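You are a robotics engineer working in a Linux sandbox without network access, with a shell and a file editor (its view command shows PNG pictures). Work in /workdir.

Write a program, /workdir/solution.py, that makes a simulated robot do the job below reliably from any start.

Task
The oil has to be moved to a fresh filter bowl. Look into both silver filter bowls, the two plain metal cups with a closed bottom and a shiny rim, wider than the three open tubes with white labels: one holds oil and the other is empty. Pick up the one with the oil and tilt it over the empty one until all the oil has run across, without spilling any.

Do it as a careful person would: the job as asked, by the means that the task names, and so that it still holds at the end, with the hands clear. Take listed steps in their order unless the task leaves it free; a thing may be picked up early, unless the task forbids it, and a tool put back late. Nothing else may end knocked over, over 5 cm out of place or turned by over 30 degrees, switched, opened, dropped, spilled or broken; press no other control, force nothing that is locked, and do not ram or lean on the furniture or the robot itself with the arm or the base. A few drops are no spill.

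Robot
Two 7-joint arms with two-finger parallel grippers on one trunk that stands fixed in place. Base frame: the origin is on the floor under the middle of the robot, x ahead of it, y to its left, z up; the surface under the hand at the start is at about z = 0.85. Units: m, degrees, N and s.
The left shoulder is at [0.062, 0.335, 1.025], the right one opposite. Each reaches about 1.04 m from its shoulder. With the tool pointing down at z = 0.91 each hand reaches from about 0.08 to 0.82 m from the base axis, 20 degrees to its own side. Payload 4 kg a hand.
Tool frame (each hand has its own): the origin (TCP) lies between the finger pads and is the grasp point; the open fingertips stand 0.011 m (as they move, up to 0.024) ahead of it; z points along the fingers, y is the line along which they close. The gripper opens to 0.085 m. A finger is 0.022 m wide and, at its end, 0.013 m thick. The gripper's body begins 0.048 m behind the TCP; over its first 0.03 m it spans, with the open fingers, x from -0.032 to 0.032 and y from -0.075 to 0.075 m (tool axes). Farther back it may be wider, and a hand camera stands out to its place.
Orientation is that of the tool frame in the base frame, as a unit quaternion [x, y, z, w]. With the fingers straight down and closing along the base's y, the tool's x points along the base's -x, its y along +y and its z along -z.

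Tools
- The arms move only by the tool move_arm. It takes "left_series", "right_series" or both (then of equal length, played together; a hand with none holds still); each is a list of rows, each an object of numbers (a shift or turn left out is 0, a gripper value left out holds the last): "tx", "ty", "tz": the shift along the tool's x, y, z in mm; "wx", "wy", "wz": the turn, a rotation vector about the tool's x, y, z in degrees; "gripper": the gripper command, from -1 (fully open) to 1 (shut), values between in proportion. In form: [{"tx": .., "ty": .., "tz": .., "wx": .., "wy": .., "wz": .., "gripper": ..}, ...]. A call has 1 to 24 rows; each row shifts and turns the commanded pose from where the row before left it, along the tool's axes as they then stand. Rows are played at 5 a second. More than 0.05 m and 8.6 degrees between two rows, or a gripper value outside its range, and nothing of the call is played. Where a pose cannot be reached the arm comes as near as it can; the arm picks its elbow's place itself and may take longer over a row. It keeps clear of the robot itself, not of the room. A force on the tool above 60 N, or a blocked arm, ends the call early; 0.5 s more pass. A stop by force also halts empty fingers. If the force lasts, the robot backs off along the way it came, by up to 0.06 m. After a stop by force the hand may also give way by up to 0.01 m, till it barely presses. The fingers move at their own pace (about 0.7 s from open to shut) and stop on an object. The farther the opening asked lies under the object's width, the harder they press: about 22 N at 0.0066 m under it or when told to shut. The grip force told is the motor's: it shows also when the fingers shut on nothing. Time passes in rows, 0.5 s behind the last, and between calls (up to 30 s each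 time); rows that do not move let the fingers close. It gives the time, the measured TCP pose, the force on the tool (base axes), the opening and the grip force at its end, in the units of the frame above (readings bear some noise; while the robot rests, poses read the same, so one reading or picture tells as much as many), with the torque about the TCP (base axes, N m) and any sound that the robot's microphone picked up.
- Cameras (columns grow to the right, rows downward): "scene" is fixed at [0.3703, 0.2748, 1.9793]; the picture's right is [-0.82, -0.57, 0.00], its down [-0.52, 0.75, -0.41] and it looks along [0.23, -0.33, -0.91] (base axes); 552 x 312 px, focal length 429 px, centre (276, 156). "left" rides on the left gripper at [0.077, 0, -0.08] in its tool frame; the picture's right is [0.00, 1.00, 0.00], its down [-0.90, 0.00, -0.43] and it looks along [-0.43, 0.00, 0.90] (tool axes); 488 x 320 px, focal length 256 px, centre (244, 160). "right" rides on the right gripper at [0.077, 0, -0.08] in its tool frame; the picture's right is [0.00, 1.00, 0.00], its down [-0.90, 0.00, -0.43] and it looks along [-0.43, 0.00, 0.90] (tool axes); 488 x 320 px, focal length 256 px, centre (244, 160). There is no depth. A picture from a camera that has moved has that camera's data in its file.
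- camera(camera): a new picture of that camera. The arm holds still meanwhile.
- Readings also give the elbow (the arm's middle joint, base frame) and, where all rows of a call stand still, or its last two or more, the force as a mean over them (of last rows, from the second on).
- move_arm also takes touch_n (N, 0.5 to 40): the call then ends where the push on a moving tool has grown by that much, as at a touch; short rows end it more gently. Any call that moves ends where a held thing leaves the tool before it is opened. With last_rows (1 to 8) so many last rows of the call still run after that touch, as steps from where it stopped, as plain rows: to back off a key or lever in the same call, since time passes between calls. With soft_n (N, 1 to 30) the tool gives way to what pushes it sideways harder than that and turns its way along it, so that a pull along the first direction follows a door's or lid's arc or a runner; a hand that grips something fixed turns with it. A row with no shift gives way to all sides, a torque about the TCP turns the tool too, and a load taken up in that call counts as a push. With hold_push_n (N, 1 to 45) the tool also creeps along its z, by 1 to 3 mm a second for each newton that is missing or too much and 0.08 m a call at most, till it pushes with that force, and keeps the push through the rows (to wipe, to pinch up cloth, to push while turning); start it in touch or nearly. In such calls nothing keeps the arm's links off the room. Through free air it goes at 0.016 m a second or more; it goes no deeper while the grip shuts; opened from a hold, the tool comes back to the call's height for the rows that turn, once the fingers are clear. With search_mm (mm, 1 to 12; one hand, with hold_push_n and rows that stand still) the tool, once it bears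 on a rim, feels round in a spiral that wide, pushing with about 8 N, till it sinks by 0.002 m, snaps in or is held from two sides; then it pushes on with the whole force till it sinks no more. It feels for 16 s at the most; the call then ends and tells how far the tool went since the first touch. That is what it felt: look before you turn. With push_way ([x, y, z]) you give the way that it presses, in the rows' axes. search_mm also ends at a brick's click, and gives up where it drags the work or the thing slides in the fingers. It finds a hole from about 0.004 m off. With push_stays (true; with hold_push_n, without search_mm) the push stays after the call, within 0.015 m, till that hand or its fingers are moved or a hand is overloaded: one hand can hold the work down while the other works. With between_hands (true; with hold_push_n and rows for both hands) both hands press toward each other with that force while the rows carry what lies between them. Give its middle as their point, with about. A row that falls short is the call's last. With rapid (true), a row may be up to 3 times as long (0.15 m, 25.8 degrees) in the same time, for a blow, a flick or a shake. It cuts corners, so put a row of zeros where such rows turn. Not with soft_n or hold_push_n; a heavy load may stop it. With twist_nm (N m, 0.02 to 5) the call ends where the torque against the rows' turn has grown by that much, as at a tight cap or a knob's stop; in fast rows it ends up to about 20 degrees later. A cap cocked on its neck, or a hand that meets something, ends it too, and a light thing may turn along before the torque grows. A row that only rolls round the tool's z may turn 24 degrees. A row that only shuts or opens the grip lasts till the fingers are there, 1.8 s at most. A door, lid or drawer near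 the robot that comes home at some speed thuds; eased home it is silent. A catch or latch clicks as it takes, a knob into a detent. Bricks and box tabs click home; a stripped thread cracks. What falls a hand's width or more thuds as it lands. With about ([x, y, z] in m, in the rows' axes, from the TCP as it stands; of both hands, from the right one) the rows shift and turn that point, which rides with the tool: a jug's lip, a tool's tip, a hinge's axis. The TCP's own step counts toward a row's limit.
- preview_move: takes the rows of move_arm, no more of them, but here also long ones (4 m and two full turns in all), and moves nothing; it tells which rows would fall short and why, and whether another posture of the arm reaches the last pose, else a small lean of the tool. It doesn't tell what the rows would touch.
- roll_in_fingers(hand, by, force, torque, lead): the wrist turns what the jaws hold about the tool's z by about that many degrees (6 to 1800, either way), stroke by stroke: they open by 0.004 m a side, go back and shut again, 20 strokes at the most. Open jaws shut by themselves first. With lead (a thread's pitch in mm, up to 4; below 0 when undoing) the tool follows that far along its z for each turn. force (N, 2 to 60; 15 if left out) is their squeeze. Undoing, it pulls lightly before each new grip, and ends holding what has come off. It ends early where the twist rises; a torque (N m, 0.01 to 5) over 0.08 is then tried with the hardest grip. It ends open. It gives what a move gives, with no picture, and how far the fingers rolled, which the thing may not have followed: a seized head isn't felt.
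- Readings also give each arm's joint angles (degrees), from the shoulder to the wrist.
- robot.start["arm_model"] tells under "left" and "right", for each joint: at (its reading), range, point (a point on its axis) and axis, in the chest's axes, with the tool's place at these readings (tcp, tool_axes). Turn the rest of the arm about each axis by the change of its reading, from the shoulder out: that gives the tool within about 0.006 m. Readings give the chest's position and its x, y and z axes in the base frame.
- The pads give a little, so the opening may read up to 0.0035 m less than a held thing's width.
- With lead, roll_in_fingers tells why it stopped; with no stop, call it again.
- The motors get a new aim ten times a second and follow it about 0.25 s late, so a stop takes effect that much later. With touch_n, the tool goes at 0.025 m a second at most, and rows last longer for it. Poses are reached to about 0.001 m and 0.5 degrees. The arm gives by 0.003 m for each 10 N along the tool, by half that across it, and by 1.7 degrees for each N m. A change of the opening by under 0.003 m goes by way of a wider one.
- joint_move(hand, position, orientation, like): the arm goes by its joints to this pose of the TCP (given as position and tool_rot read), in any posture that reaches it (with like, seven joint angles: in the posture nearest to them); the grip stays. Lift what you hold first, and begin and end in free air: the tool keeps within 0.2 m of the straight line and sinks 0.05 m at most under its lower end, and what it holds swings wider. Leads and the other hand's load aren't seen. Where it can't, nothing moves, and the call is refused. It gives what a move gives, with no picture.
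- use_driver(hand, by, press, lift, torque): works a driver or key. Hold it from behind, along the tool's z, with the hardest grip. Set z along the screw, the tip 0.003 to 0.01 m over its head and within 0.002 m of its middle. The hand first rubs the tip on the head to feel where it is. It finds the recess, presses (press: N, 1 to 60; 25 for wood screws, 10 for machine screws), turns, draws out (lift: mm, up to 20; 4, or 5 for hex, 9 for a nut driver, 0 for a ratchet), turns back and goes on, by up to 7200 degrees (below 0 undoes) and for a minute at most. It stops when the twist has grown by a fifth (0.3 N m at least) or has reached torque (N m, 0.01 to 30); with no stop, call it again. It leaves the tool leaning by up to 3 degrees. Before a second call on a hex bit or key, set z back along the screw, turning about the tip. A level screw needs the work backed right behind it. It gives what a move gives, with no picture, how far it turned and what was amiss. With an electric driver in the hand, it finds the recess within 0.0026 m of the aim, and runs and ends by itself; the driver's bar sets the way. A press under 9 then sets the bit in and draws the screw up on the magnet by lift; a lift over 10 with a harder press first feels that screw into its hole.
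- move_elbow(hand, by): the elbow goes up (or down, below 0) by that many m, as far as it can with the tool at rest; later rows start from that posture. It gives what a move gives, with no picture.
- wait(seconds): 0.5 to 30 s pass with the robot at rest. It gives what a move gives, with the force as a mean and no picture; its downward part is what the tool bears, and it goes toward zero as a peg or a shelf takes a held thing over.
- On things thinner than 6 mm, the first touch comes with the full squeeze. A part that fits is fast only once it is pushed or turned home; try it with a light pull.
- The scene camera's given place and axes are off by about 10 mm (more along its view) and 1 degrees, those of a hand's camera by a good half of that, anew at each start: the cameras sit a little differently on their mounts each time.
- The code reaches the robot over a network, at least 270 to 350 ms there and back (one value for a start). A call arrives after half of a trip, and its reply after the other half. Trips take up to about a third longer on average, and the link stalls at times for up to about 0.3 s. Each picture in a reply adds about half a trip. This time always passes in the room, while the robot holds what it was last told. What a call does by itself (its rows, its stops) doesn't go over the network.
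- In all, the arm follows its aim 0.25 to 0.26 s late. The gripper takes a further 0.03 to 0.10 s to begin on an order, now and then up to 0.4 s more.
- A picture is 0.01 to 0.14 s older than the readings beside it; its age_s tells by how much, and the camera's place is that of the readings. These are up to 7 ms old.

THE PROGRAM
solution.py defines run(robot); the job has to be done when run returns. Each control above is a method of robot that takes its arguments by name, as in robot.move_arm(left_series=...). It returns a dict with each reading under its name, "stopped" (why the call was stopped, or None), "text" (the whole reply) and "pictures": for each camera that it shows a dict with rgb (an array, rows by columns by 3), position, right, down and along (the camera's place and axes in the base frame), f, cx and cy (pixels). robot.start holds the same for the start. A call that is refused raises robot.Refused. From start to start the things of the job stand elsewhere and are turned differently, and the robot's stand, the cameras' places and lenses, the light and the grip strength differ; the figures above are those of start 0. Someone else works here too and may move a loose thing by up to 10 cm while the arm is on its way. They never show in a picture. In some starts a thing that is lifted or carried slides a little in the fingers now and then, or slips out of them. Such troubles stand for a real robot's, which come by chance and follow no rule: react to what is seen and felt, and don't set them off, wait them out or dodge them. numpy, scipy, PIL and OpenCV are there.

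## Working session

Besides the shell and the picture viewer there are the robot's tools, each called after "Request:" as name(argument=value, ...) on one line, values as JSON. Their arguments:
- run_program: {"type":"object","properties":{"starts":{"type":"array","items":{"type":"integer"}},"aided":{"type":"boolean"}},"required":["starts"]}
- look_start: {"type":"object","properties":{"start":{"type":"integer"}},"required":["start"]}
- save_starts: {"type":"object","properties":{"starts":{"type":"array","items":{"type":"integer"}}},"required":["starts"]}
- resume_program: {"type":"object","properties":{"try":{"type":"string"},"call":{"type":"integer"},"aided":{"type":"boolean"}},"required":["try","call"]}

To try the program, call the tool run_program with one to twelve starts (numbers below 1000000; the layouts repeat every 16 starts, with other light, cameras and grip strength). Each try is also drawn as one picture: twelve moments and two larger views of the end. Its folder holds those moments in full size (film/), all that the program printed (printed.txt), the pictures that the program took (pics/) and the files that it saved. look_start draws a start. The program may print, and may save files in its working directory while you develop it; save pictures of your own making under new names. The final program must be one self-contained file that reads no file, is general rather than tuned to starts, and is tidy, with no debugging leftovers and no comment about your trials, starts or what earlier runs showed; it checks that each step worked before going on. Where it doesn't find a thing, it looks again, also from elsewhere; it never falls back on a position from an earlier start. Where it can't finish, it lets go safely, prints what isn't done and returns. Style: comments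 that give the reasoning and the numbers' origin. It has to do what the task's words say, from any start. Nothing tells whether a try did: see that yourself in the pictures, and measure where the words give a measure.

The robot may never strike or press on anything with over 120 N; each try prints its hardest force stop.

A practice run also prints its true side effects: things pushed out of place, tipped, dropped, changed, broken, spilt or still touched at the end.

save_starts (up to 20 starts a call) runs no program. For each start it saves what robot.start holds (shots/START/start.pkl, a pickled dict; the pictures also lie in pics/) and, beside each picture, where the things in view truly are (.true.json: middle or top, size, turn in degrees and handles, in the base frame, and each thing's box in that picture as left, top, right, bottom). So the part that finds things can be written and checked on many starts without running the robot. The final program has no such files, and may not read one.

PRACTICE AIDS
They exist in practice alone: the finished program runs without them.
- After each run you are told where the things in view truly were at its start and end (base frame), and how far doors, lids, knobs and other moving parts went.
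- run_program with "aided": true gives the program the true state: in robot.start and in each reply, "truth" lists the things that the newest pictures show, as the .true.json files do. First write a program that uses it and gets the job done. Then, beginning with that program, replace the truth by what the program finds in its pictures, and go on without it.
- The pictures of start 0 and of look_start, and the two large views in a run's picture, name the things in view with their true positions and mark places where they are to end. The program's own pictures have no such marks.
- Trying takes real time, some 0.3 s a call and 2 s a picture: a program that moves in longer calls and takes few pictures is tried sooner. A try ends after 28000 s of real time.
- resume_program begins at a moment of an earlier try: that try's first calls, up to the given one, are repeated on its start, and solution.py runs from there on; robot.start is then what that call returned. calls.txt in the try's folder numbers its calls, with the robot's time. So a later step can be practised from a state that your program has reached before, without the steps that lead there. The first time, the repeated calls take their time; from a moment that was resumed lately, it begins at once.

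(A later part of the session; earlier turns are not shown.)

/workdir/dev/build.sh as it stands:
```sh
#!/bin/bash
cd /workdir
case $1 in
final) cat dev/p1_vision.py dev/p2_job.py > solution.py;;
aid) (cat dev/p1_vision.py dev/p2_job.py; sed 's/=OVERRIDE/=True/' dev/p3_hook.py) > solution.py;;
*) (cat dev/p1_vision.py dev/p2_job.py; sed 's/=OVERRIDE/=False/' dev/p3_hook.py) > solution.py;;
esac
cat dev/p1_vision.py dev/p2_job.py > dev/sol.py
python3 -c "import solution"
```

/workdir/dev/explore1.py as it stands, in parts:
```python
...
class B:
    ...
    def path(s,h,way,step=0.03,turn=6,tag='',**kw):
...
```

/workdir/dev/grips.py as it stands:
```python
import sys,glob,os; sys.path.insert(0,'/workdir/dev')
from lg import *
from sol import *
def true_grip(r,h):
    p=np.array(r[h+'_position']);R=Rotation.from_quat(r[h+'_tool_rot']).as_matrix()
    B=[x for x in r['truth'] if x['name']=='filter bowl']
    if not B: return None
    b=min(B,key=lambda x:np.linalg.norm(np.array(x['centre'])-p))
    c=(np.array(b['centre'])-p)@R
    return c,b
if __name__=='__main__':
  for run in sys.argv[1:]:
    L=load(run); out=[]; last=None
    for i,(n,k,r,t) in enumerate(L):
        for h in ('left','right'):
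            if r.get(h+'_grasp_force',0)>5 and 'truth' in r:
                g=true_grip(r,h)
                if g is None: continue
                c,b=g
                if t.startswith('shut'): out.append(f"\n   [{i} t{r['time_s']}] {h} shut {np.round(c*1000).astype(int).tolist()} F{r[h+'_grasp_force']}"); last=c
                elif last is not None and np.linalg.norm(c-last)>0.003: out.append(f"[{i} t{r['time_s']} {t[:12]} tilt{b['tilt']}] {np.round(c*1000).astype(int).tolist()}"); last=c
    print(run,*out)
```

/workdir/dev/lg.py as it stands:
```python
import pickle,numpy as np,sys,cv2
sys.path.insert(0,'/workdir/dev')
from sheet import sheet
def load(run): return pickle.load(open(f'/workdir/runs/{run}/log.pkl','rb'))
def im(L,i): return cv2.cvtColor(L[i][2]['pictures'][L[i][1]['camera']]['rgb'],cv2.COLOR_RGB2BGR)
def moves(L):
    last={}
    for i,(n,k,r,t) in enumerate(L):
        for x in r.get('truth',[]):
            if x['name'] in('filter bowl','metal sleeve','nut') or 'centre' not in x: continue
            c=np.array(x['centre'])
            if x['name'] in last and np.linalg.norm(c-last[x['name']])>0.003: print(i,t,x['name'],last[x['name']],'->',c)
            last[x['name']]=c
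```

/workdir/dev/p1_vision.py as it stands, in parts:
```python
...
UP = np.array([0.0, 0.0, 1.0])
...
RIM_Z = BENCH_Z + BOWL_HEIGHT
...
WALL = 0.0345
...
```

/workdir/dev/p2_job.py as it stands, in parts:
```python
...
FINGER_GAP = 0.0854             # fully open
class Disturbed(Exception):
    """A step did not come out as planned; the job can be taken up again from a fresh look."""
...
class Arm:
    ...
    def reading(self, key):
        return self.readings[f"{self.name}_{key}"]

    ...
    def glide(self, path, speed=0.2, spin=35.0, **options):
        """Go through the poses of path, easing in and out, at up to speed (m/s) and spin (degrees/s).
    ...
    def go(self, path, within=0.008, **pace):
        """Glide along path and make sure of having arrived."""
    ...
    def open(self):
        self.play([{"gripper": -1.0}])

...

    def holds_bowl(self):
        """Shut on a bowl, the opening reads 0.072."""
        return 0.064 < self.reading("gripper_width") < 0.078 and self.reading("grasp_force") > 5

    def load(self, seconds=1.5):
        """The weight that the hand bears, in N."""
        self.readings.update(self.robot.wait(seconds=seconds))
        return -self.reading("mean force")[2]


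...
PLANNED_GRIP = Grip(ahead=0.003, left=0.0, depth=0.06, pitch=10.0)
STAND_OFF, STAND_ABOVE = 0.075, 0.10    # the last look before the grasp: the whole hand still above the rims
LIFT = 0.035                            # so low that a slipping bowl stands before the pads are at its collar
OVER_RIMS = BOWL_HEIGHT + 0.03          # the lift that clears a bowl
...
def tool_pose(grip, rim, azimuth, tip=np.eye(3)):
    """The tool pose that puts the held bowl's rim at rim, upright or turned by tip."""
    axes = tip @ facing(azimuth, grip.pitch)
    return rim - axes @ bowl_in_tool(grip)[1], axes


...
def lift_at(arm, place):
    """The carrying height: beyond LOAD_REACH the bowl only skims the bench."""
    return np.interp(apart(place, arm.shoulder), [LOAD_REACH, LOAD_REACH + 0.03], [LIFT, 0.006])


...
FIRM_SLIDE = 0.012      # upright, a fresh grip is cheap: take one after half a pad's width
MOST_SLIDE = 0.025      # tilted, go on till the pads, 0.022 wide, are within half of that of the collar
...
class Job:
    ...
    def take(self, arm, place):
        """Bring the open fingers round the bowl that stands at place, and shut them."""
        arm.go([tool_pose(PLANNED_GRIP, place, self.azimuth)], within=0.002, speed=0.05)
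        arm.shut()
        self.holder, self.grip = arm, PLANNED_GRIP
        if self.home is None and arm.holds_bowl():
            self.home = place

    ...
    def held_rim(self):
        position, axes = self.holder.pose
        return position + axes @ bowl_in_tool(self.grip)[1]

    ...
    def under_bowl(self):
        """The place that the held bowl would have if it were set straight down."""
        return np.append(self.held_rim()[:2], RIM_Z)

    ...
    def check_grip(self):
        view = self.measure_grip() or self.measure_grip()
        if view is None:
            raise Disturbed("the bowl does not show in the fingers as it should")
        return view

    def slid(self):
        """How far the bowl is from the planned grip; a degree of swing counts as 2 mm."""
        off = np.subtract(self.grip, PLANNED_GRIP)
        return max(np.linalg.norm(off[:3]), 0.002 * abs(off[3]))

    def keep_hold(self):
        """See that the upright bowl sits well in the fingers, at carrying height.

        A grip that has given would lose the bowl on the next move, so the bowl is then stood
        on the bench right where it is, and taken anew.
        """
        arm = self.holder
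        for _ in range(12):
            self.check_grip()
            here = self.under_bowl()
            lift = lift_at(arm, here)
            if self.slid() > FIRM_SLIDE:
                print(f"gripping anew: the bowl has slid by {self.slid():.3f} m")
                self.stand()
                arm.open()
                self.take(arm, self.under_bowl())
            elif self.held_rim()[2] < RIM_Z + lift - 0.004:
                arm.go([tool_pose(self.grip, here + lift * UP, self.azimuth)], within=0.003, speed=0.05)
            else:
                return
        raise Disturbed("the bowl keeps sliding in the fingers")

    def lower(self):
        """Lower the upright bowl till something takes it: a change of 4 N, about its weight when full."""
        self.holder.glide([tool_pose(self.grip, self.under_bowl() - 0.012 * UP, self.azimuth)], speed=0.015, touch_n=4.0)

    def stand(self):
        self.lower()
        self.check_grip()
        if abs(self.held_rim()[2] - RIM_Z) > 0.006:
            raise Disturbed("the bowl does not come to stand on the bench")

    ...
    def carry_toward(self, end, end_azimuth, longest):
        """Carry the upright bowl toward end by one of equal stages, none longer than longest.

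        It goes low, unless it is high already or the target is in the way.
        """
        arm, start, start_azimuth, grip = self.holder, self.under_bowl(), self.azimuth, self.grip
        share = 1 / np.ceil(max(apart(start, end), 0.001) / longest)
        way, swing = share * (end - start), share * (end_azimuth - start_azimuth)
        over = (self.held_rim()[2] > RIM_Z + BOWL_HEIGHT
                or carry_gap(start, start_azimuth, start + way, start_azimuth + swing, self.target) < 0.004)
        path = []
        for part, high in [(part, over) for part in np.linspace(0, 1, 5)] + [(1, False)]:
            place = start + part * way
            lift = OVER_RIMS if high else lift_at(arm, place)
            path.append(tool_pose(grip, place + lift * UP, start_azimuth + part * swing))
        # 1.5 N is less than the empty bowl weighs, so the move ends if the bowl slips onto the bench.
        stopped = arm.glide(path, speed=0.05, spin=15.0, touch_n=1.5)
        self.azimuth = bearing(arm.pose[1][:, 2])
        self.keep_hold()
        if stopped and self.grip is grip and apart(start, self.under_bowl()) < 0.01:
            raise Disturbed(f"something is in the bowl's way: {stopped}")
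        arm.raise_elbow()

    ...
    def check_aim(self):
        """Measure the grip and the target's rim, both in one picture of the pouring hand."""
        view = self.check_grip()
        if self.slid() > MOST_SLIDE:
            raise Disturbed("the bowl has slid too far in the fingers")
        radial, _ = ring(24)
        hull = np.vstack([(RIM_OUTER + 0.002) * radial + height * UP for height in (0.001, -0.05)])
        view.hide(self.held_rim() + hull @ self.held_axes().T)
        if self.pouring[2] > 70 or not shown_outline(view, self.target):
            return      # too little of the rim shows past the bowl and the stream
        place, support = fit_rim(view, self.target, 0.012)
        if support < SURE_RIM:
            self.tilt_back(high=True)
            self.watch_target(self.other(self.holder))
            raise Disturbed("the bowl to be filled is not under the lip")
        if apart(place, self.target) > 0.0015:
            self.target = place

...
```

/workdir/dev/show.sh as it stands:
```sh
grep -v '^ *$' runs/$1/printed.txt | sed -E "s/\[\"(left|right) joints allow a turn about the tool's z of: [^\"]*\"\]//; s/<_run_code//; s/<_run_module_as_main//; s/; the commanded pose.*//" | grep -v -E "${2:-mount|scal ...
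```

```bash
cd /workdir; cat > dev/res.sh <<'EOF'
for d in /workdir/runs/$1*; do echo "$(basename $d): $(grep -E '^(looking|putting|gripping|poured|done|not done|Traceback)' $d/printed.txt | sed -E 's/: the oil is in.*//; s/: stopped in row.*//; s/the bowl has //' | cut -c1-80 | tr '\n' '|')"; done
EOF
bash dev/res.sh 012_; bash dev/show.sh 012_start35 'mount|scale|rim other|rim err|cam right' | sed -n '/^poured/,$p' | cut -c1-220 | head -40; echo; bash dev/show.sh 012_start30 'mount|scale|rim other|rim err|cam right' | sed -n '18,70p' | cut -c1-220
```

```text
012_start12: poured 1.9 N of oil|done|
012_start14: looking again: the left arm stopped|putting down again: the left arm stopped|putting down again: the left arm stopped|putting down again: the left arm stopped|looking again: the left arm stopped|putting down again: the left arm stopped|putting down again: the left arm stopped|putting down again: the left arm stopped|looking again: the left arm stopped|putting down again: the left arm stopped|putting down again: the left arm stopped|putting down again: the left arm stopped|looking again: the left arm stopped|putting down again: the left arm stopped|putting down again: the left arm stopped|putting down again: the left arm stopped|looking again: something is in the bowl's way|looking again: the left arm stopped|not done: the oil is not known to be in the fresh bowl (oil is left in the first|
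012_start15: gripping anew: slid by 0.030 m|looking again: the bowl is not in the fingers|poured 1.8 N of oil|looking again: the bowl is not in the fingers|done|
012_start19: poured 1.7 N of oil|done|
012_start23: poured 1.9 N of oil|looking again: the bowl is not in the fingers|done|
012_start30: looking again: the left arm stopped|looking again: the left arm stopped|putting down again: the left arm stopped|putting down again: the left arm stopped|putting down again: the left arm stopped|looking again: something is in the bowl's way|putting down again: the bowl does not come to stand on the bench|looking again: the left arm stopped|putting down again: the left arm fell short by 0.006 m|putting down again: the left arm stopped|putting down again: the left arm fell short by 0.006 m|looking again: the left arm stopped|looking again: the left arm fell short by 0.006 m|putting down again: the left arm stopped|not done: the oil is not known to be in the fresh bowl (oil is left in the first|
012_start31: poured 1.7 N of oil|done|
012_start32: poured 1.9 N of oil|done|
012_start33: poured 1.7 N of oil|done|
012_start34: poured 2.1 N of oil|done|
012_start35: poured 1.7 N of oil|looking again: the bowl is not in the fingers|done|
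012_start4: gripping anew: slid by 0.028 m|gripping anew: slid by 0.012 m|poured 1.7 N of oil|looking again: the bowl is not in the fingers|done|
poured 1.7 N of oil
[55] cam left look<measure_grip<tilt_back truth [([0.505, -0.205, 1.063], 124), ([0.478, -0.223, 0.91], 0)]
     grip [ 4.3 -0.9 64.3] 9.6 0.54
[56] 142.8 tilt_to<tilt_back<pour left [0.5419, -0.1794, 1.023] q[51, 40, 12, 117, 13, -62, 32] F[-0.3, 0.6, -2.0] w0.0704   
[57] cam left look<measure_grip<tilt_back truth [([0.543, -0.184, 1.024], 45), ([0.478, -0.223, 0.91], 0)]
     grip [ 3.9 -0.9 63.2] 9.6 0.64
[58] 149.0 tilt_to<tilt_back<pour left [0.5823, -0.1563, 0.9417] q[30, 51, -2, 110, 30, -63, -8] F[-0.1, 0.3, -3.2] w0.0704   
[59] cam left look<measure_grip<check_grip truth [([0.584, -0.16, 0.943], 1), ([0.478, -0.223, 0.91], 0)]
     grip [ 3.9 -0.5 62.2] 9.8 0.62
[60] 154.5 carry_toward<put_back left [0.6561, -0.114, 0.9417] q[28, 52, -1, 106, 22, -59, -8] F[-0.3, -0.4, -2.9] w0.0704   
[61] cam left look<measure_grip<check_grip truth [([0.658, -0.117, 0.944], 1), ([0.478, -0.223, 0.91], 0)]
     grip [ 3.6 -1.  62.8] 9.7 0.6
[62] 159.9 carry_toward<put_back left [0.7301, -0.0735, 0.9432] q[28, 53, 2, 100, 13, -54, -7] F[0.7, -0.3, -3.4] w0.0704   
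[63] cam left look<measure_grip<check_grip truth [([0.733, -0.076, 0.945], 1), ([0.478, -0.223, 0.91], 0)]
     grip [ 3.9 -0.5 62.1] 9.9 0.55
[64] 163.3 carry_toward<put_back left [0.7551, -0.0595, 0.9436] q[28, 54, 3, 97, 9, -53, -6] F[-0.5, 1.0, 0.2] w0.0723  stopped in row 5 (left hand): the force on the tool changed by as much as was asked
looking again: the bowl is not in the fingers
[65] 164.6 open<let_go<recover left [0.755, -0.0603, 0.9428] q[28, 54, 3, 97, 9, -53, -6] F[-0.5, -0.2, -0.5] w0.0853 [0.07, 0.12, 0.16]  
[66] 168.5 back_off<let_go<recover left [0.694, -0.0178, 1.0601] q[30, 34, 3, 111, 3, -45, -4] F[0.1, -0.6, 0.2] w0.0853   
[67] 169.9 hover<look_into<look_into_both right [0.3551, -0.2562, 1.2102] q[24, -33, 4, 114, 7, 54, -7] F[0.8, 0.6, 0.6] w0.0849   
[69] 173.1 look_into<look_into_both<survey right [0.4102, -0.2425, 1.0594] q[21, -19, 5, 136, 9, 18, -8] F[0.0, -0.1, -0.6] w0.0849   
     oil 0.33
[71] 177.0 park<hover<look_into left [0.6936, -0.0187, 1.2096] q[24, 28, -8, 57, 6, 51, -2] F[-0.2, -1.0, -1.0] w0.0853   
[72] 180.7 park<hover<look_into left [0.3741, 0.5529, 1.2606] q[-33, -13, 2, 89, 0, 70, 0] F[-0.2, 0.2, -0.2] w0.0853   
[73] 184.1 hover<look_into<look_into_both right [0.5802, -0.1322, 1.2103] q[28, 3, 8, 90, -1, 42, 1] F[0.0, -0.3, 0.2] w0.0849   
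[75] 187.2 look_into<look_into_both<survey right [0.6927, -0.0884, 1.061] q[24, 24, 5, 90, -8, 21, 7] F[0.4, 1.6, -0.4] w0.0849   
     oil 0.0
done: the oil is in the fresh bowl, and the emptied bowl is back on the bench
[77] 189.8 leave left [0.3744, 0.5524, 1.2596] q[-34, -20, 1, 99, 1, 56, -1] F[-1.3, 0.0, 0.7] w0.0853   
[78] 191.9 leave right [0.6932, -0.0894, 1.2097] q[25, 20, 7, 69, -5, 47, 4] F[-0.2, -0.2, -0.5] w0.0849   

[19] cam left look<pick_up truth [([0.996, 0.057, 0.91], 0), ([0.564, -0.192, 0.91], 0)]
[20] 55.5 pick_up left [0.9365, 0.0744, 0.9085] q[24, 68, 17, 69, 4, -36, -19] F[-0.4, 1.0, 0.3] w0.085   
[21] 57.9 take<pick_up left [0.9942, 0.059, 0.9112] q[22, 75, 16, 49, 4, -24, -20] F[-0.6, -0.4, 0.2] w0.085   
[22] 59.6 shut<take<pick_up left [0.994, 0.0588, 0.9109] q[22, 75, 16, 49, 4, -24, -20] F[0.0, 0.1, 0.2] w0.0704 [0.04, -0.08, 0.17]  
[23] cam left look<measure_grip<check_grip truth [([0.997, 0.058, 0.91], 0), ([0.564, -0.192, 0.91], 0)]
     grip [ 2.5 -0.1 60.4] 10.5 0.64
[24] 62.0 keep_hold<pick_up left [0.9935, 0.059, 0.9109] q[22, 74, 16, 50, 5, -23, -20] F[-0.4, -0.5, -3.8] w0.0704   
[25] 63.4 keep_hold<pick_up left [0.9929, 0.0586, 0.9113] q[21, 74, 16, 50, 6, -24, -20] F[-0.6, 0.2, -2.7] w0.0704   
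[26] cam left look<measure_grip<check_grip truth [([0.996, 0.058, 0.91], 0), ([0.564, -0.192, 0.91], 0)]
     grip [ 2.7  0.2 60.1] 10.5 0.64
[27] 65.7 keep_hold<pick_up left [0.9932, 0.0587, 0.9115] q[22, 75, 17, 50, 4, -24, -20] F[-0.4, -0.4, -4.3] w0.0704   
[28] 67.1 keep_hold<pick_up left [0.9925, 0.0591, 0.9113] q[22, 74, 16, 50, 4, -24, -20] F[0.0, -0.7, -3.4] w0.0704   
[29] cam left look<measure_grip<check_grip truth [([0.995, 0.058, 0.91], 0), ([0.564, -0.192, 0.91], 0)]
     grip [ 2.5  0.1 60.3] 10.6 0.63
[30] 69.3 keep_hold<pick_up left [0.9921, 0.0594, 0.911] q[22, 74, 16, 50, 5, -24, -20] F[0.7, 0.3, -3.4] w0.0704   
[31] 71.2 keep_hold<pick_up left [0.9924, 0.0597, 0.9109] q[21, 74, 15, 50, 6, -24, -20] F[1.0, -0.1, 0.0] w0.0704  stopped in row 3 (left hand): the arm was blocked
looking again: the left arm stopped: stopped in row 3 (left hand): the arm was blocked
[32] cam left look<measure_grip<check_grip truth [([0.995, 0.059, 0.91], 0), ([0.564, -0.192, 0.91], 0)]
     grip [ 2.4  0.5 60.5] 10.6 0.64
[33] 73.8 keep_hold<put_back<recover left [0.9915, 0.06, 0.9112] q[22, 74, 16, 50, 5, -24, -20] F[-0.6, -0.8, -2.3] w0.0704   ["left joints allow a turn about the tool's z of: [350.0, -350.0]", 'stops so far: 1']
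[34] 75.2 keep_hold<put_back<recover left [0.9927, 0.0602, 0.9122] q[22, 74, 16, 50, 5, -24, -20] F[0.1, -0.4, -4.6] w0.0704   ["left joints allow a turn about the tool's z of: [350.0, -350.0]", 'stops so far: 1']
[35] cam left look<measure_grip<check_grip truth [([0.995, 0.059, 0.911], 0), ([0.564, -0.192, 0.91], 0)]
     grip [ 2.6 -1.  60.5] 10.6 0.63
[36] 77.2 raise_elbow<put_back<recover left [0.9923, 0.0597, 0.9109] q[22, 74, 16, 50, 5, -24, -20] F[0.3, -0.3, -3.5] w0.0704   ['left hand out of reach, approached as far as the arm can: row 1', 'stops so far: 1']
[37] 79.4 lower<stand<put_back left [0.9946, 0.0596, 0.9109] q[22, 75, 16, 49, 4, -25, -19] F[1.1, -0.3, 0.5] w0.0704   ["left joints allow a turn about the tool's z of: [350.0, -350.0]", 'stops so far: 1']
[38] cam left look<measure_grip<check_grip truth [([0.997, 0.059, 0.91], 0), ([0.564, -0.192, 0.91], 0)]
     grip [ 2.1  0.1 60.5] 9.5 0.63
[39] 81.5 open<let_go<put_back left [0.9935, 0.0599, 0.908] q[22, 75, 16, 50, 4, -25, -19] F[-0.1, -0.1, -0.1] w0.0853 [0.41, 0.09, 0.62]  ["left joints allow a turn about the tool's z of: [350.0, -350.0]", 'stops so far
[40] 85.7 back_off<let_go<put_back left [0.9215, 0.0821, 1.0591] q[23, 52, 14, 72, 10, -24, -20] F[-0.1, 0.2, -1.9] w0.0853   ["left joints allow a turn about the tool's z of: [350.0, -350.0]", 'stops so far: 1']
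[41] 87.1 hover<look_into<look_into_both right [0.3837, -0.2423, 1.2092] q[32, -29, 8, 112, 11, 52, -11] F[-0.2, 0.8, 0.6] w0.085   ["right joints allow a turn about the tool's z of: [250.0, -250.0]", 'stops so far: 1']
[43] 90.4 look_into<look_into_both<survey right [0.5001, -0.2081, 1.0592] q[36, -5, 19, 126, 5, 13, -4] F[0.9, 0.1, -0.4] w0.085   ["right joints allow a turn about the tool's z of: [190.0, -240.0]", 'stops so far: 1']
     oil 0.0
[45] 94.3 hover<look_into<look_into_both left [0.8131, 0.1129, 1.2107] q[11, 39, -14, 38, 12, 58, -4] F[-0.9, 0.1, -0.2] w0.0853   ["left joints allow a turn about the tool's z of: [190.0, -180.0]", 'stops so far: 1']
[46] cam left look<look_into<look_into_both truth [([0.997, 0.059, 0.91], 0), ([0.564, -0.192, 0.91], 0)]
[47] 97.3 look_into<look_into_both<survey left [0.9218, 0.0801, 1.0593] q[14, 61, -12, 20, 12, 54, -2] F[-1.0, 0.1, 0.6] w0.0853   ["left joints allow a turn about the tool's z of: [180.0, -180.0]", 'stops so far: 1']
[48] cam left look<look_into<look_into_both truth [([0.997, 0.059, 0.91], 0), ([0.564, -0.192, 0.91], 0)]
     oil 0.42
[49] 101.1 hover<pick_up right [0.384, -0.241, 1.2117] q[33, -28, 8, 112, 12, 52, -12] F[1.0, -0.1, 0.8] w0.085   ["right joints allow a turn about the tool's z of: [250.0, -250.0]", 'stops so far: 1']
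[50] 102.5 pick_up left [0.9227, 0.0808, 1.0604] q[14, 62, -12, 19, 12, 54, -2] F[0.0, 0.3, 0.2] w0.0853   ["left joints allow a turn about the tool's z of: [180.0, -180.0]", 'stops so far: 1']
[52] cam left look<pick_up truth [([0.997, 0.059, 0.91], 0), ([0.564, -0.192, 0.91], 0)]
[53] 107.0 pick_up left [0.9252, 0.0818, 1.0101] q[20, 56, 10, 73, 6, -29, -13] F[0.0, 1.0, 0.0] w0.0853   ["left joints allow a turn about the tool's z of: [350.0, -350.0]", 'stops so far: 1']
[54] cam left look<pick_up truth [([0.997, 0.059, 0.91], 0), ([0.564, -0.192, 0.91], 0)]
[55] 110.9 pick_up left [0.9354, 0.0768, 0.9102] q[21, 67, 11, 69, 2, -36, -12] F[0.3, -0.5, 0.4] w0.0853   ["left joints allow a turn about the tool's z of: [350.0, -350.0]", 'stops so far: 1']
[56] 113.5 take<pick_up left [0.9952, 0.0603, 0.9102] q[19, 74, 10, 49, 3, -23, -12] F[0.2, 0.1, -0.6] w0.0853   ["left joints allow a turn about the tool's z of: [350.0, -350.0]", 'stops so far: 1']
[57] 115.3 shut<take<pick_up left [0.995, 0.0598, 0.9103] q[19, 74, 10, 49, 3, -23, -12] F[0.0, 0.3, 0.6] w0.0701 [0.21, -0.21, -0.07]  ["left joints allow a turn about the tool's z of: [350.0, -350.0]", 'stops so far: 1
[58] cam left look<measure_grip<check_grip truth [([0.997, 0.059, 0.91], 0), ([0.564, -0.192, 0.91], 0)]
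     grip [ 2.2  0.1 61.1] 10.7 0.64
[59] 117.5 keep_hold<pick_up left [0.9952, 0.0601, 0.9105] q[19, 74, 10, 49, 4, -23, -12] F[-0.7, -0.8, -4.0] w0.0701   ["left joints allow a turn about the tool's z of: [350.0, -350.0]", 'stops so far: 1']
[60] 118.9 keep_hold<pick_up left [0.995, 0.0595, 0.9103] q[19, 75, 9, 49, 4, -24, -13] F[0.1, 0.4, -3.2] w0.0701   ["left joints allow a turn about the tool's z of: [350.0, -350.0]", 'stops so far: 1']
[61] cam left look<measure_grip<check_grip truth [([0.997, 0.059, 0.91], 0), ([0.564, -0.192, 0.91], 0)]
     grip [ 1.8  0.  61.2] 10.8 0.64
[62] 121.2 keep_hold<pick_up left [0.9938, 0.0592, 0.9105] q[20, 74, 10, 49, 3, -23, -12] F[-0.2, 0.8, -3.2] w0.0701   ["left joints allow a turn about the tool's z of: [350.0, -350.0]", 'stops so far: 1']
[63] 122.6 keep_hold<pick_up left [0.9944, 0.0597, 0.9102] q[19, 74, 9, 49, 4, -23, -13] F[-0.6, -0.1, -3.1] w0.0701   ["left joints allow a turn about the tool's z of: [350.0, -350.0]", 'stops so far: 1']
```

```bash
cd /workdir; cat > dev/feel.py <<'EOF'
import sys; sys.path.insert(0,'/workdir/dev')
from grips import *
for run in sys.argv[1:]:
    L=load(run); print('==',run); held=False; last=None; F0=None
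    for i,(n,k,r,t) in enumerate(L):
        if 'left_grasp_force' not in r: continue
        if t.startswith('shut'): held=True; F0=r['left_grasp_force']; last=None
        if t.startswith('open'): held=False
        if not held: continue
        g=true_grip(r,'left') if 'truth' in r else None
        c=g[0] if g else np.zeros(3)
        odd = last is None or np.linalg.norm(c-last)>0.0025 or abs(r['left_grasp_force']-F0)>2 or r['stopped']
        if odd: print(i,r['time_s'],t[:28],'w',r['left_gripper_width'],'F',r['left_grasp_force'],'ft',r['left_ft_force'],np.round(c*1000).astype(int),'z',g and g[1]['centre'][2],'tilt',g and g[1]['tilt'],(r['stopped'] or '')[:60]); last=c
EOF
python3 dev/feel.py 012_start15 012_start23 012_start35 012_start4 012_start34 012_start31 012_start12 010_start15 010_start23 010_start12 010_start21 009_start14
```

```text
== 012_start15
21 57.6 shut<take<pick_up w 0.072 F 44.5 ft [-1.1, 0.5, 0.1] [0 0 4] z 0.91 tilt 0 
23 61.1 keep_hold<pick_up w 0.0732 F 44.9 ft [0.4, 0.6, -3.8] [-29   0   9] z 0.914 tilt 0 
25 63.8 lower<stand<keep_hold w 0.0732 F 44.7 ft [0.3, 0.6, -2.2] [-29   1  10] z 0.91 tilt 0 stopped in row 5 (left hand): the force on the tool changed 
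29 69.9 shut<take<keep_hold w 0.0721 F 44.3 ft [0.1, -0.7, 1.6] [0 0 2] z 0.91 tilt 0 
37 86.1 carry_toward<bring_to_target w 0.0769 F 0.7 ft [-0.1, -0.2, 0.6] [-35   2   7] z 0.91 tilt 0 stopped in row 10 (left hand): the force on the tool changed
56 122.5 shut<take<pick_up w 0.0711 F 44.4 ft [-0.3, 0.5, -0.5] [2 0 5] z 0.91 tilt 0 
73 156.2 tilt_to<pour w 0.0705 F 41.8 ft [-1.4, -0.6, -3.8] [1 0 4] z 1.026 tilt 45 
74 158.6 load<pour<_run_code w 0.0705 F 41.4 ft [0.0, 0.0, -4.4] [1 0 5] z 1.026 tilt 45 
76 162.4 tilt_to<pour w 0.0705 F 42.0 ft [-0.2, 0.0, -4.5] [1 0 4] z 1.027 tilt 55 
78 167.4 tilt_to<pour w 0.0705 F 41.7 ft [0.4, 0.5, -3.7] [2 0 5] z 1.03 tilt 66 
80 172.7 tilt_to<pour w 0.0705 F 41.0 ft [0.2, 0.7, -2.9] [1 0 5] z 1.022 tilt 77 
82 177.8 tilt_to<pour w 0.0705 F 41.3 ft [0.7, 0.0, -2.4] [1 0 4] z 1.031 tilt 88 
84 182.5 tilt_to<pour w 0.0705 F 41.0 ft [-0.2, -0.1, -2.5] [2 0 4] z 1.046 tilt 102 
86 187.2 tilt_to<pour w 0.0705 F 41.3 ft [0.6, 0.6, -2.3] [2 0 4] z 1.063 tilt 125 
87 192.9 load<pour<_run_code w 0.0705 F 41.0 ft [0.1, -0.2, -3.2] [2 0 4] z 1.063 tilt 125 
89 199.4 tilt_to<tilt_back<pour w 0.0705 F 41.7 ft [0.2, -0.7, -2.7] [1 0 4] z 1.025 tilt 45 
91 205.5 tilt_to<tilt_back<pour w 0.0705 F 41.0 ft [0.4, 0.6, -3.2] [-2  0  3] z 0.94 tilt 1 
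93 207.9 keep_hold<put_back w 0.0705 F 41.3 ft [-1.1, 0.6, -2.6] [-2  0  3] z 0.944 tilt 1 
95 214.1 carry_toward<put_back w 0.0705 F 41.6 ft [-0.1, -1.1, -2.4] [-2  0  3] z 0.944 tilt 0 
97 220.1 carry_toward<put_back w 0.0705 F 41.4 ft [-0.5, 0.2, -1.3] [-2  0  3] z 0.944 tilt 0 
99 226.6 carry_toward<put_back w 0.0729 F 0.2 ft [1.6, 1.5, 0.0] [-36  -1  10] z 0.91 tilt 0 stopped in row 13 (left hand): the force on the tool changed
== 012_start23
22 57.5 shut<take<pick_up w 0.0708 F 32.9 ft [-0.4, 1.0, 0.5] [0 0 5] z 0.91 tilt 0 
56 133.8 tilt_to<tilt_back<pour w 0.0706 F 31.4 ft [0.4, -0.2, -2.6] [-3  0  0] z 1.024 tilt 45 
58 140.1 tilt_to<tilt_back<pour w 0.0706 F 30.8 ft [-0.8, -0.1, -2.1] [-3  0  0] z 0.944 tilt 0 
60 146.0 carry_toward<put_back w 0.0706 F 30.4 ft [-0.4, 0.3, -2.4] [-3  0  1] z 0.944 tilt 1 
62 149.9 carry_toward<put_back w 0.0727 F 0.1 ft [0.1, 0.7, -0.7] [-37   0  10] z 0.91 tilt 0 stopped in row 7 (left hand): the force on the tool changed 
== 012_start35
23 65.3 shut<take<pick_up w 0.0711 F 26.1 ft [0.9, -0.6, 0.8] [0 0 4] z 0.91 tilt 0 
40 99.3 tilt_to<pour w 0.0704 F 23.9 ft [-0.1, -0.8, -4.2] [0 0 5] z 1.027 tilt 44 
41 101.7 load<pour<_run_code w 0.0704 F 24.0 ft [-0.5, -0.6, -3.5] [-1  0  5] z 1.026 tilt 44 
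43 105.7 tilt_to<pour w 0.0704 F 24.0 ft [-0.2, 0.6, -4.8] [0 0 5] z 1.028 tilt 54 
45 110.8 tilt_to<pour w 0.0704 F 24.0 ft [0.3, 0.6, -4.3] [-1  0  5] z 1.031 tilt 66 
47 115.9 tilt_to<pour w 0.0704 F 23.8 ft [0.0, 0.1, -3.0] [0 1 5] z 1.028 tilt 76 
51 125.8 tilt_to<pour w 0.0704 F 23.8 ft [-0.4, -0.5, -2.3] [0 1 5] z 1.047 tilt 102 
53 130.4 tilt_to<pour w 0.0704 F 23.4 ft [0.0, 0.1, -2.8] [2 1 4] z 1.063 tilt 124 
54 136.3 load<pour<_run_code w 0.0704 F 23.5 ft [0.4, -0.5, -2.5] [2 0 4] z 1.063 tilt 124 
56 142.8 tilt_to<tilt_back<pour w 0.0704 F 22.9 ft [-0.3, 0.6, -2.0] [2 0 4] z 1.024 tilt 45 
58 149.0 tilt_to<tilt_back<pour w 0.0704 F 23.5 ft [-0.1, 0.3, -3.2] [3 0 4] z 0.944 tilt 1 
60 154.5 carry_toward<put_back w 0.0704 F 23.1 ft [-0.3, -0.4, -2.9] [2 0 4] z 0.943 tilt 1 
62 159.9 carry_toward<put_back w 0.0704 F 23.3 ft [0.7, -0.3, -3.4] [2 0 3] z 0.945 tilt 1 
64 163.3 carry_toward<put_back w 0.0723 F 0.1 ft [-0.5, 1.0, 0.2] [-32  -1  11] z 0.91 tilt 0 stopped in row 5 (left hand): the force on the tool changed 
== 012_start4
25 64.7 shut<take<pick_up w 0.0713 F 22.8 ft [0.4, -0.2, 0.6] [-1  0  1] z 0.91 tilt 0 
27 68.1 keep_hold<pick_up w 0.0717 F 22.5 ft [0.1, 0.3, -3.7] [-30   0   6] z 0.914 tilt 0 
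29 70.6 lower<stand<keep_hold w 0.0717 F 22.6 ft [-0.8, -0.7, 1.0] [-34  -1   8] z 0.91 tilt 0 stopped in row 4 (left hand): the force on the tool changed 
33 76.6 shut<take<keep_hold w 0.0704 F 22.5 ft [0.1, 0.5, 2.1] [0 0 3] z 0.91 tilt 0 
49 102.2 carry_toward<bring_to_target w 0.0704 F 23.5 ft [0.1, 0.0, -4.7] [-4 -1  5] z 0.94 tilt 5 stopped in row 3 (left hand): the force on the tool changed 
51 107.0 lower<stand<keep_hold w 0.0704 F 23.5 ft [-0.3, -0.3, -1.5] [-3  0  5] z 0.91 tilt 0 stopped in row 15 (left hand): the force on the tool changed
55 112.8 shut<take<keep_hold w 0.0703 F 22.7 ft [-0.4, 0.4, 1.2] [2 0 4] z 0.91 tilt 0 
86 188.0 carry_toward<put_back w 0.0731 F 0.3 ft [0.0, 0.3, -0.2] [-32  -2   9] z 0.91 tilt 0 stopped in row 5 (left hand): the force on the tool changed 
== 012_start34
21 58.1 shut<take<pick_up w 0.0722 F 20.3 ft [-0.3, 0.3, -0.8] [1 0 6] z 0.91 tilt 0 
60 150.3 tilt_to<tilt_back<pour w 0.0711 F 18.1 ft [0.4, 0.4, -2.9] [1 0 5] z 1.027 tilt 45 
64 162.0 carry_toward<put_back w 0.0705 F 16.7 ft [0.1, 0.0, -2.3] [1 0 5] z 0.945 tilt 2 
66 167.3 carry_toward<put_back w 0.0705 F 16.8 ft [-0.7, -0.9, -3.2] [0 0 5] z 0.944 tilt 2 
68 172.7 carry_toward<put_back w 0.0705 F 16.8 ft [0.0, -0.4, -2.3] [-5  0  6] z 0.94 tilt 5 
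70 175.3 keep_hold<carry_toward<put_b w 0.0705 F 16.9 ft [0.3, 0.2, -1.7] [-4  0  5] z 0.945 tilt 1 
72 180.6 carry_toward<put_back w 0.0705 F 16.8 ft [-0.3, -0.6, -2.6] [-4  0  6] z 0.946 tilt 0 
74 185.9 carry_toward<put_back w 0.0705 F 16.4 ft [0.4, 0.2, -2.0] [-4  0  6] z 0.945 tilt 1 
76 191.1 lower<stand<put_back w 0.0705 F 17.4 ft [1.5, -0.5, -0.5] [-4 -1  6] z 0.91 tilt 0 stopped in row 16 (left hand): the force on the tool changed
== 012_start31
22 57.3 shut<take<pick_up w 0.0721 F 22.3 ft [0.0, 0.1, 0.3] [1 0 2] z 0.91 tilt 0 
27 67.2 carry_toward<bring_to_target w 0.0721 F 22.1 ft [-0.9, -0.4, -4.8] [-5  0  3] z 0.939 tilt 1 
77 186.1 lower<stand<put_back w 0.0721 F 21.7 ft [0.6, 0.5, 0.2] [-7  0  2] z 0.91 tilt 0 stopped in row 16 (left hand): the force on the tool changed
== 012_start12
22 57.8 shut<take<pick_up w 0.0706 F 36.6 ft [0.2, 0.6, 0.6] [0 0 3] z 0.91 tilt 0 
39 93.0 tilt_to<pour w 0.0706 F 36.6 ft [-0.8, -0.8, -4.4] [-6  0  4] z 1.023 tilt 45 
47 111.6 tilt_to<pour w 0.0706 F 37.0 ft [-0.2, 0.5, -3.6] [-7  0  1] z 1.037 tilt 77 
49 117.2 tilt_to<pour w 0.0702 F 35.9 ft [0.3, 0.4, -3.4] [-4  0 -4] z 1.037 tilt 88 
51 122.6 tilt_to<pour w 0.0702 F 35.1 ft [-0.2, 0.0, -2.2] [-1  0 -6] z 1.046 tilt 101 
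60 151.9 carry_toward<put_back w 0.0702 F 35.4 ft [-0.6, -0.5, -2.5] [-4  0 -6] z 0.944 tilt 0 
66 168.2 lower<stand<put_back w 0.0702 F 35.2 ft [0.2, -0.2, -2.7] [-1  1 -7] z 0.912 tilt 0 stopped in row 15 (left hand): the force on the tool changed
== 010_start15
20 55.6 shut<pick_up<_run_code w 0.0721 F 44.7 ft [0.0, -0.2, -0.5] [0 0 3] z 0.91 tilt 0 
34 78.8 carry<carry_stage<bring_to_t w 0.0721 F 44.0 ft [-0.3, 0.2, -4.0] [-2  0  3] z 0.953 tilt 0 
60 142.3 tilt_to<tilt_back<pour w 0.0717 F 41.8 ft [0.2, 0.6, -2.0] [-3  0  3] z 0.952 tilt 1 
62 146.3 carry<carry_stage<put_down w 0.072 F 14.9 ft [-0.2, 0.2, 0.6] [-47   0  12] z 0.91 tilt 0 
64 151.3 carry<carry_stage<put_down w 0.0003 F 36.6 ft [-0.4, 0.6, 0.3] [-110 -135   51] z 0.886 tilt 89 stopped in row 14 (left hand): the held thing left the tool;
== 010_start23
21 56.8 shut<pick_up<_run_code w 0.0705 F 32.7 ft [-0.2, 0.1, -0.3] [1 0 5] z 0.91 tilt 0 
23 59.8 pick_up w 0.0715 F 33.0 ft [0.3, 0.1, -4.2] [-25  -1   8] z 0.929 tilt 0 
26 65.2 carry<carry_stage<bring_to_t w 0.0049 F 30.6 ft [0.2, 2.4, 4.9] [-68  31  30] z 0.913 tilt 6 
45 101.3 shut<pick_up<_run_code w 0.0716 F 32.7 ft [-0.1, 0.6, -0.5] [1 0 3] z 0.91 tilt 0 
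47 104.4 pick_up w 0.071 F 30.5 ft [-0.5, 0.4, -3.4] [0 0 2] z 0.953 tilt 1 
50 108.5 carry<carry_stage<bring_to_t w 0.071 F 30.7 ft [-0.1, -0.4, -4.5] [0 0 2] z 0.954 tilt 1 
56 119.2 tilt_to<pour w 0.0706 F 29.0 ft [-0.5, -0.1, -3.7] [-1 -1  2] z 1.027 tilt 45 
57 121.2 raise_elbow<pour<_run_code w 0.0706 F 29.2 ft [-0.1, 0.1, -4.3] [-1  0  2] z 1.027 tilt 45 
58 123.5 load<pour<_run_code w 0.0706 F 28.5 ft [0.6, -0.4, -3.6] [-1  0  2] z 1.027 tilt 45 
60 127.5 tilt_to<pour w 0.0706 F 29.4 ft [-1.1, -0.5, -4.1] [0 0 2] z 1.028 tilt 55 
62 132.7 tilt_to<pour w 0.0706 F 29.0 ft [-0.4, 0.5, -3.4] [-1  0  2] z 1.032 tilt 66 
64 137.6 tilt_to<pour w 0.0706 F 29.6 ft [-0.2, -0.5, -3.1] [-1  0  2] z 1.027 tilt 77 
66 142.7 tilt_to<pour w 0.0706 F 29.3 ft [-0.2, 0.2, -2.1] [-1  0  2] z 1.032 tilt 88 
68 147.4 tilt_to<pour w 0.0699 F 27.5 ft [-0.1, -0.8, -1.7] [ 1 -1  0] z 1.047 tilt 102 
70 152.0 tilt_to<pour w 0.0699 F 28.2 ft [-0.3, 0.1, -2.2] [ 2  0 -1] z 1.062 tilt 125 
71 157.8 load<pour<_run_code w 0.0699 F 27.6 ft [-0.7, 0.5, -3.7] [ 1  0 -1] z 1.063 tilt 125 
73 164.2 tilt_to<tilt_back<pour w 0.0699 F 26.8 ft [0.7, 0.4, -2.9] [ 8  0 -4] z 1.035 tilt 45 
74 167.8 tilt_to<tilt_back<pour w 0.0699 F 26.7 ft [-0.1, -0.6, -3.1] [ 8  0 -4] z 0.96 tilt 0 
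76 171.3 carry<carry_stage<put_down w 0.0699 F 26.7 ft [0.9, -0.4, -2.6] [ 8  0 -3] z 0.954 tilt 1 
78 175.1 carry<carry_stage<put_down w 0.0699 F 26.7 ft [-0.2, -0.6, -3.3] [ 8  0 -3] z 0.955 tilt 1 
80 180.9 lower<put_down w 0.0699 F 26.8 ft [0.6, 0.3, -1.6] [ 7  0 -4] z 0.91 tilt 1 stopped in row 19 (left hand): the force on the tool changed
== 010_start12
21 58.3 shut<pick_up<_run_code w 0.0705 F 36.5 ft [-0.5, -0.2, 0.0] [1 0 4] z 0.91 tilt 0 
23 62.1 pick_up w 0.072 F 36.6 ft [-0.4, 0.4, -4.0] [-34   1  16] z 0.916 tilt 0 
26 66.0 lower<put_down<recover w 0.072 F 36.8 ft [0.7, 0.3, -3.3] [-34   0  16] z 0.91 tilt 0 stopped in row 6 (left hand): the force on the tool changed 
47 107.1 shut<pick_up<_run_code w 0.0705 F 37.0 ft [0.6, -0.4, 0.0] [0 0 3] z 0.91 tilt 0 
82 186.3 tilt_to<tilt_back<pour w 0.0705 F 36.6 ft [0.3, -0.6, -3.2] [-3  0  3] z 0.951 tilt 1 
88 200.6 lower<put_down w 0.0705 F 36.7 ft [1.2, 1.2, -0.5] [-3  0  3] z 0.91 tilt 0 stopped in row 19 (left hand): the force on the tool changed
== 010_start21
21 59.1 shut<pick_up<_run_code w 0.0712 F 29.6 ft [-0.7, 0.0, 0.4] [0 0 5] z 0.91 tilt 0 
23 62.5 pick_up w 0.0705 F 27.3 ft [-0.2, 0.1, -4.7] [-1  0  5] z 0.952 tilt 0 
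26 67.4 carry<carry_stage<bring_to_t w 0.0705 F 26.7 ft [-1.0, 0.0, -3.7] [-4  1  5] z 0.952 tilt 2 
29 72.2 carry<carry_stage<bring_to_t w 0.0705 F 26.6 ft [-0.3, -0.7, -4.2] [-4  0  5] z 0.955 tilt 0 
32 80.0 tilt_to<pour w 0.0705 F 27.0 ft [-0.6, 0.0, -5.0] [-5  0  5] z 1.026 tilt 45 
33 81.6 raise_elbow<pour<_run_code w 0.0705 F 27.0 ft [-0.1, -0.1, -3.7] [-5  0  5] z 1.026 tilt 45 
34 84.0 load<pour<_run_code w 0.0705 F 27.3 ft [0.2, -0.4, -4.7] [-5  0  5] z 1.026 tilt 45 
36 88.2 tilt_to<pour w 0.0705 F 27.0 ft [0.3, -0.5, -4.7] [-5  0  5] z 1.028 tilt 54 
38 93.8 tilt_to<pour w 0.0705 F 27.2 ft [0.2, -0.2, -4.3] [-4  0  5] z 1.031 tilt 66 
40 98.9 tilt_to<pour w 0.0705 F 27.5 ft [0.2, -0.2, -1.5] [-4  0  5] z 1.036 tilt 77 
42 104.3 tilt_to<pour w 0.0705 F 27.1 ft [-0.1, 0.1, -3.9] [-5  0  5] z 1.032 tilt 87 
44 109.5 tilt_to<pour w 0.0705 F 26.5 ft [0.4, -0.4, -2.0] [-5  0  5] z 1.044 tilt 101 
46 114.5 tilt_to<pour w 0.0705 F 26.9 ft [-0.5, -0.1, -2.2] [-5  0  5] z 1.062 tilt 125 
47 120.3 load<pour<_run_code w 0.0705 F 26.7 ft [-0.5, 0.0, -3.0] [-4  0  5] z 1.062 tilt 125 
49 126.8 tilt_to<tilt_back<pour w 0.0705 F 27.2 ft [-0.7, 0.3, -2.3] [-10   0   4] z 1.021 tilt 45 
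50 130.6 tilt_to<tilt_back<pour w 0.0705 F 26.5 ft [0.1, 0.4, -2.5] [-10   0   4] z 0.948 tilt 2 
52 133.9 carry<carry_stage<put_down w 0.0705 F 27.1 ft [0.8, -0.3, -2.6] [-10   0   5] z 0.954 tilt 0 
54 140.0 lower<put_down w 0.0705 F 27.4 ft [0.2, -0.1, -0.1] [-9  0  4] z 0.91 tilt 0 stopped in row 19 (left hand): the force on the tool changed
== 009_start14
21 58.5 shut<pick_up<_run_code w 0.0704 F 32.2 ft [-0.6, 0.1, -1.4] [5 0 2] z 0.91 tilt 0 
26 66.6 carry<bring_to_target w 0.0701 F 30.5 ft [-0.6, 1.0, -4.8] [3 0 2] z 0.957 tilt 2 
29 71.8 carry<bring_to_target w 0.0705 F 31.0 ft [-0.3, -0.7, -3.7] [-2  0  2] z 0.95 tilt 1 
36 84.1 raise_elbow<bring_to_target< w 0.0705 F 30.8 ft [-0.5, -0.3, -3.9] [-5  0  3] z 0.951 tilt 0 
44 104.0 tilt_to<pour w 0.0705 F 31.3 ft [0.4, -0.1, -4.3] [-11   0   3] z 1.03 tilt 66 
56 144.5 tilt_to<tilt_back<pour w 0.0708 F 31.6 ft [1.1, -0.2, -1.5] [-14  -1   3] z 0.948 tilt 0 
58 149.3 carry<put_back w 0.0708 F 31.3 ft [-0.2, 0.6, -2.8] [-18   0   4] z 0.949 tilt 1 
64 163.5 set_down<put_back w 0.0708 F 32.6 ft [0.3, 0.2, 0.2] [-18   0   4] z 0.91 tilt 0 stopped in row 7 (left hand): the force on the tool changed 
```

```bash
cd /workdir/dev && cat > /tmp/edit.py <<'EOF'
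s = open('/workdir/dev/p2_job.py').read()
def rep(a, b):
    global s
    assert s.count(a) == 1, (s.count(a), a)
    s = s.replace(a, b)
def between(a, b, new):
    global s
    assert s.count(a) == 1 and s.count(b) == 1, (a, b, s.count(a), s.count(b))
    s = s[:s.index(a)] + new + s[s.index(b):]
rep('''    def holds_bowl(self):
        """Shut on a bowl, the opening reads 0.072."""
        return 0.064 < self.reading("gripper_width") < 0.078 and self.reading("grasp_force") > 5
''', '''    def holds_bowl(self):
        """Whether the fingers are as far apart as a bowl is wide, however firmly they press."""
        return 2 * WALL - 0.005 < self.reading("gripper_width") < FINGER_GAP - 0.003
''')
rep('''LIFT = 0.035   ''', '''LIFT = 0.025   ''')
between('    def slid(self):', '    def lower(self):', '''    def slid(self):
        """How far the bowl is from the planned grip; a degree of swing counts as 2 mm."""
        off = np.subtract(self.grip, PLANNED_GRIP)
        return max(np.linalg.norm(off[:3]), 0.002 * abs(off[3]))

    def sits_well(self, slide):
        """Whether the bowl has slid by less than that, and the fingers press (22 N when all is well)."""
        return self.slid() < slide and self.holder.reading("grasp_force") > 8

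    def keep_hold(self):
        """See that the upright bowl sits well in the fingers, and lift it if it is too low.

        A grip that has given would lose the bowl on the next move, so the bowl is then stood
        on the bench right where it is, and taken anew.
        """
        arm = self.holder
        for _ in range(5):
            self.check_grip()
            carried = self.under_bowl() + lift_at(arm, self.under_bowl()) * UP
            if self.sits_well(FIRM_SLIDE) and self.held_rim()[2] < carried[2] - 0.008:
                arm.glide([tool_pose(self.grip, carried, self.azimuth)], speed=0.05)
                self.check_grip()
            if self.sits_well(FIRM_SLIDE):
                return
            print(f"gripping anew: the bowl has slid by {self.slid():.3f} m")
            self.stand()
            arm.open()
            self.take(arm, self.under_bowl())
        raise Disturbed("the bowl keeps sliding in the fingers")

''')
rep('''        # 1.5 N is less than the empty bowl weighs, so the move ends if the bowl slips onto the bench.
        stopped = arm.glide(path, speed=0.05, spin=15.0, touch_n=1.5)
''', '''        # 1.5 N is less than the empty bowl weighs, so the move ends if the bowl slips onto the bench.
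        # Where it only skims the bench, its whole weight and its friction may come and go.
        skims = min(self.held_rim()[2] - RIM_Z, lift_at(arm, start + way)) < LIFT / 2
        stopped = arm.glide(path, speed=0.05, spin=15.0, touch_n=8.0 if skims else 1.5)
''')
rep('''        if self.slid() > MOST_SLIDE:
''', '''        if not self.sits_well(MOST_SLIDE):
''')
open('/workdir/dev/p2_job.py', 'w').write(s)
EOF
python3 /tmp/edit.py && ./build.sh dev
```

```text
(no output)
```

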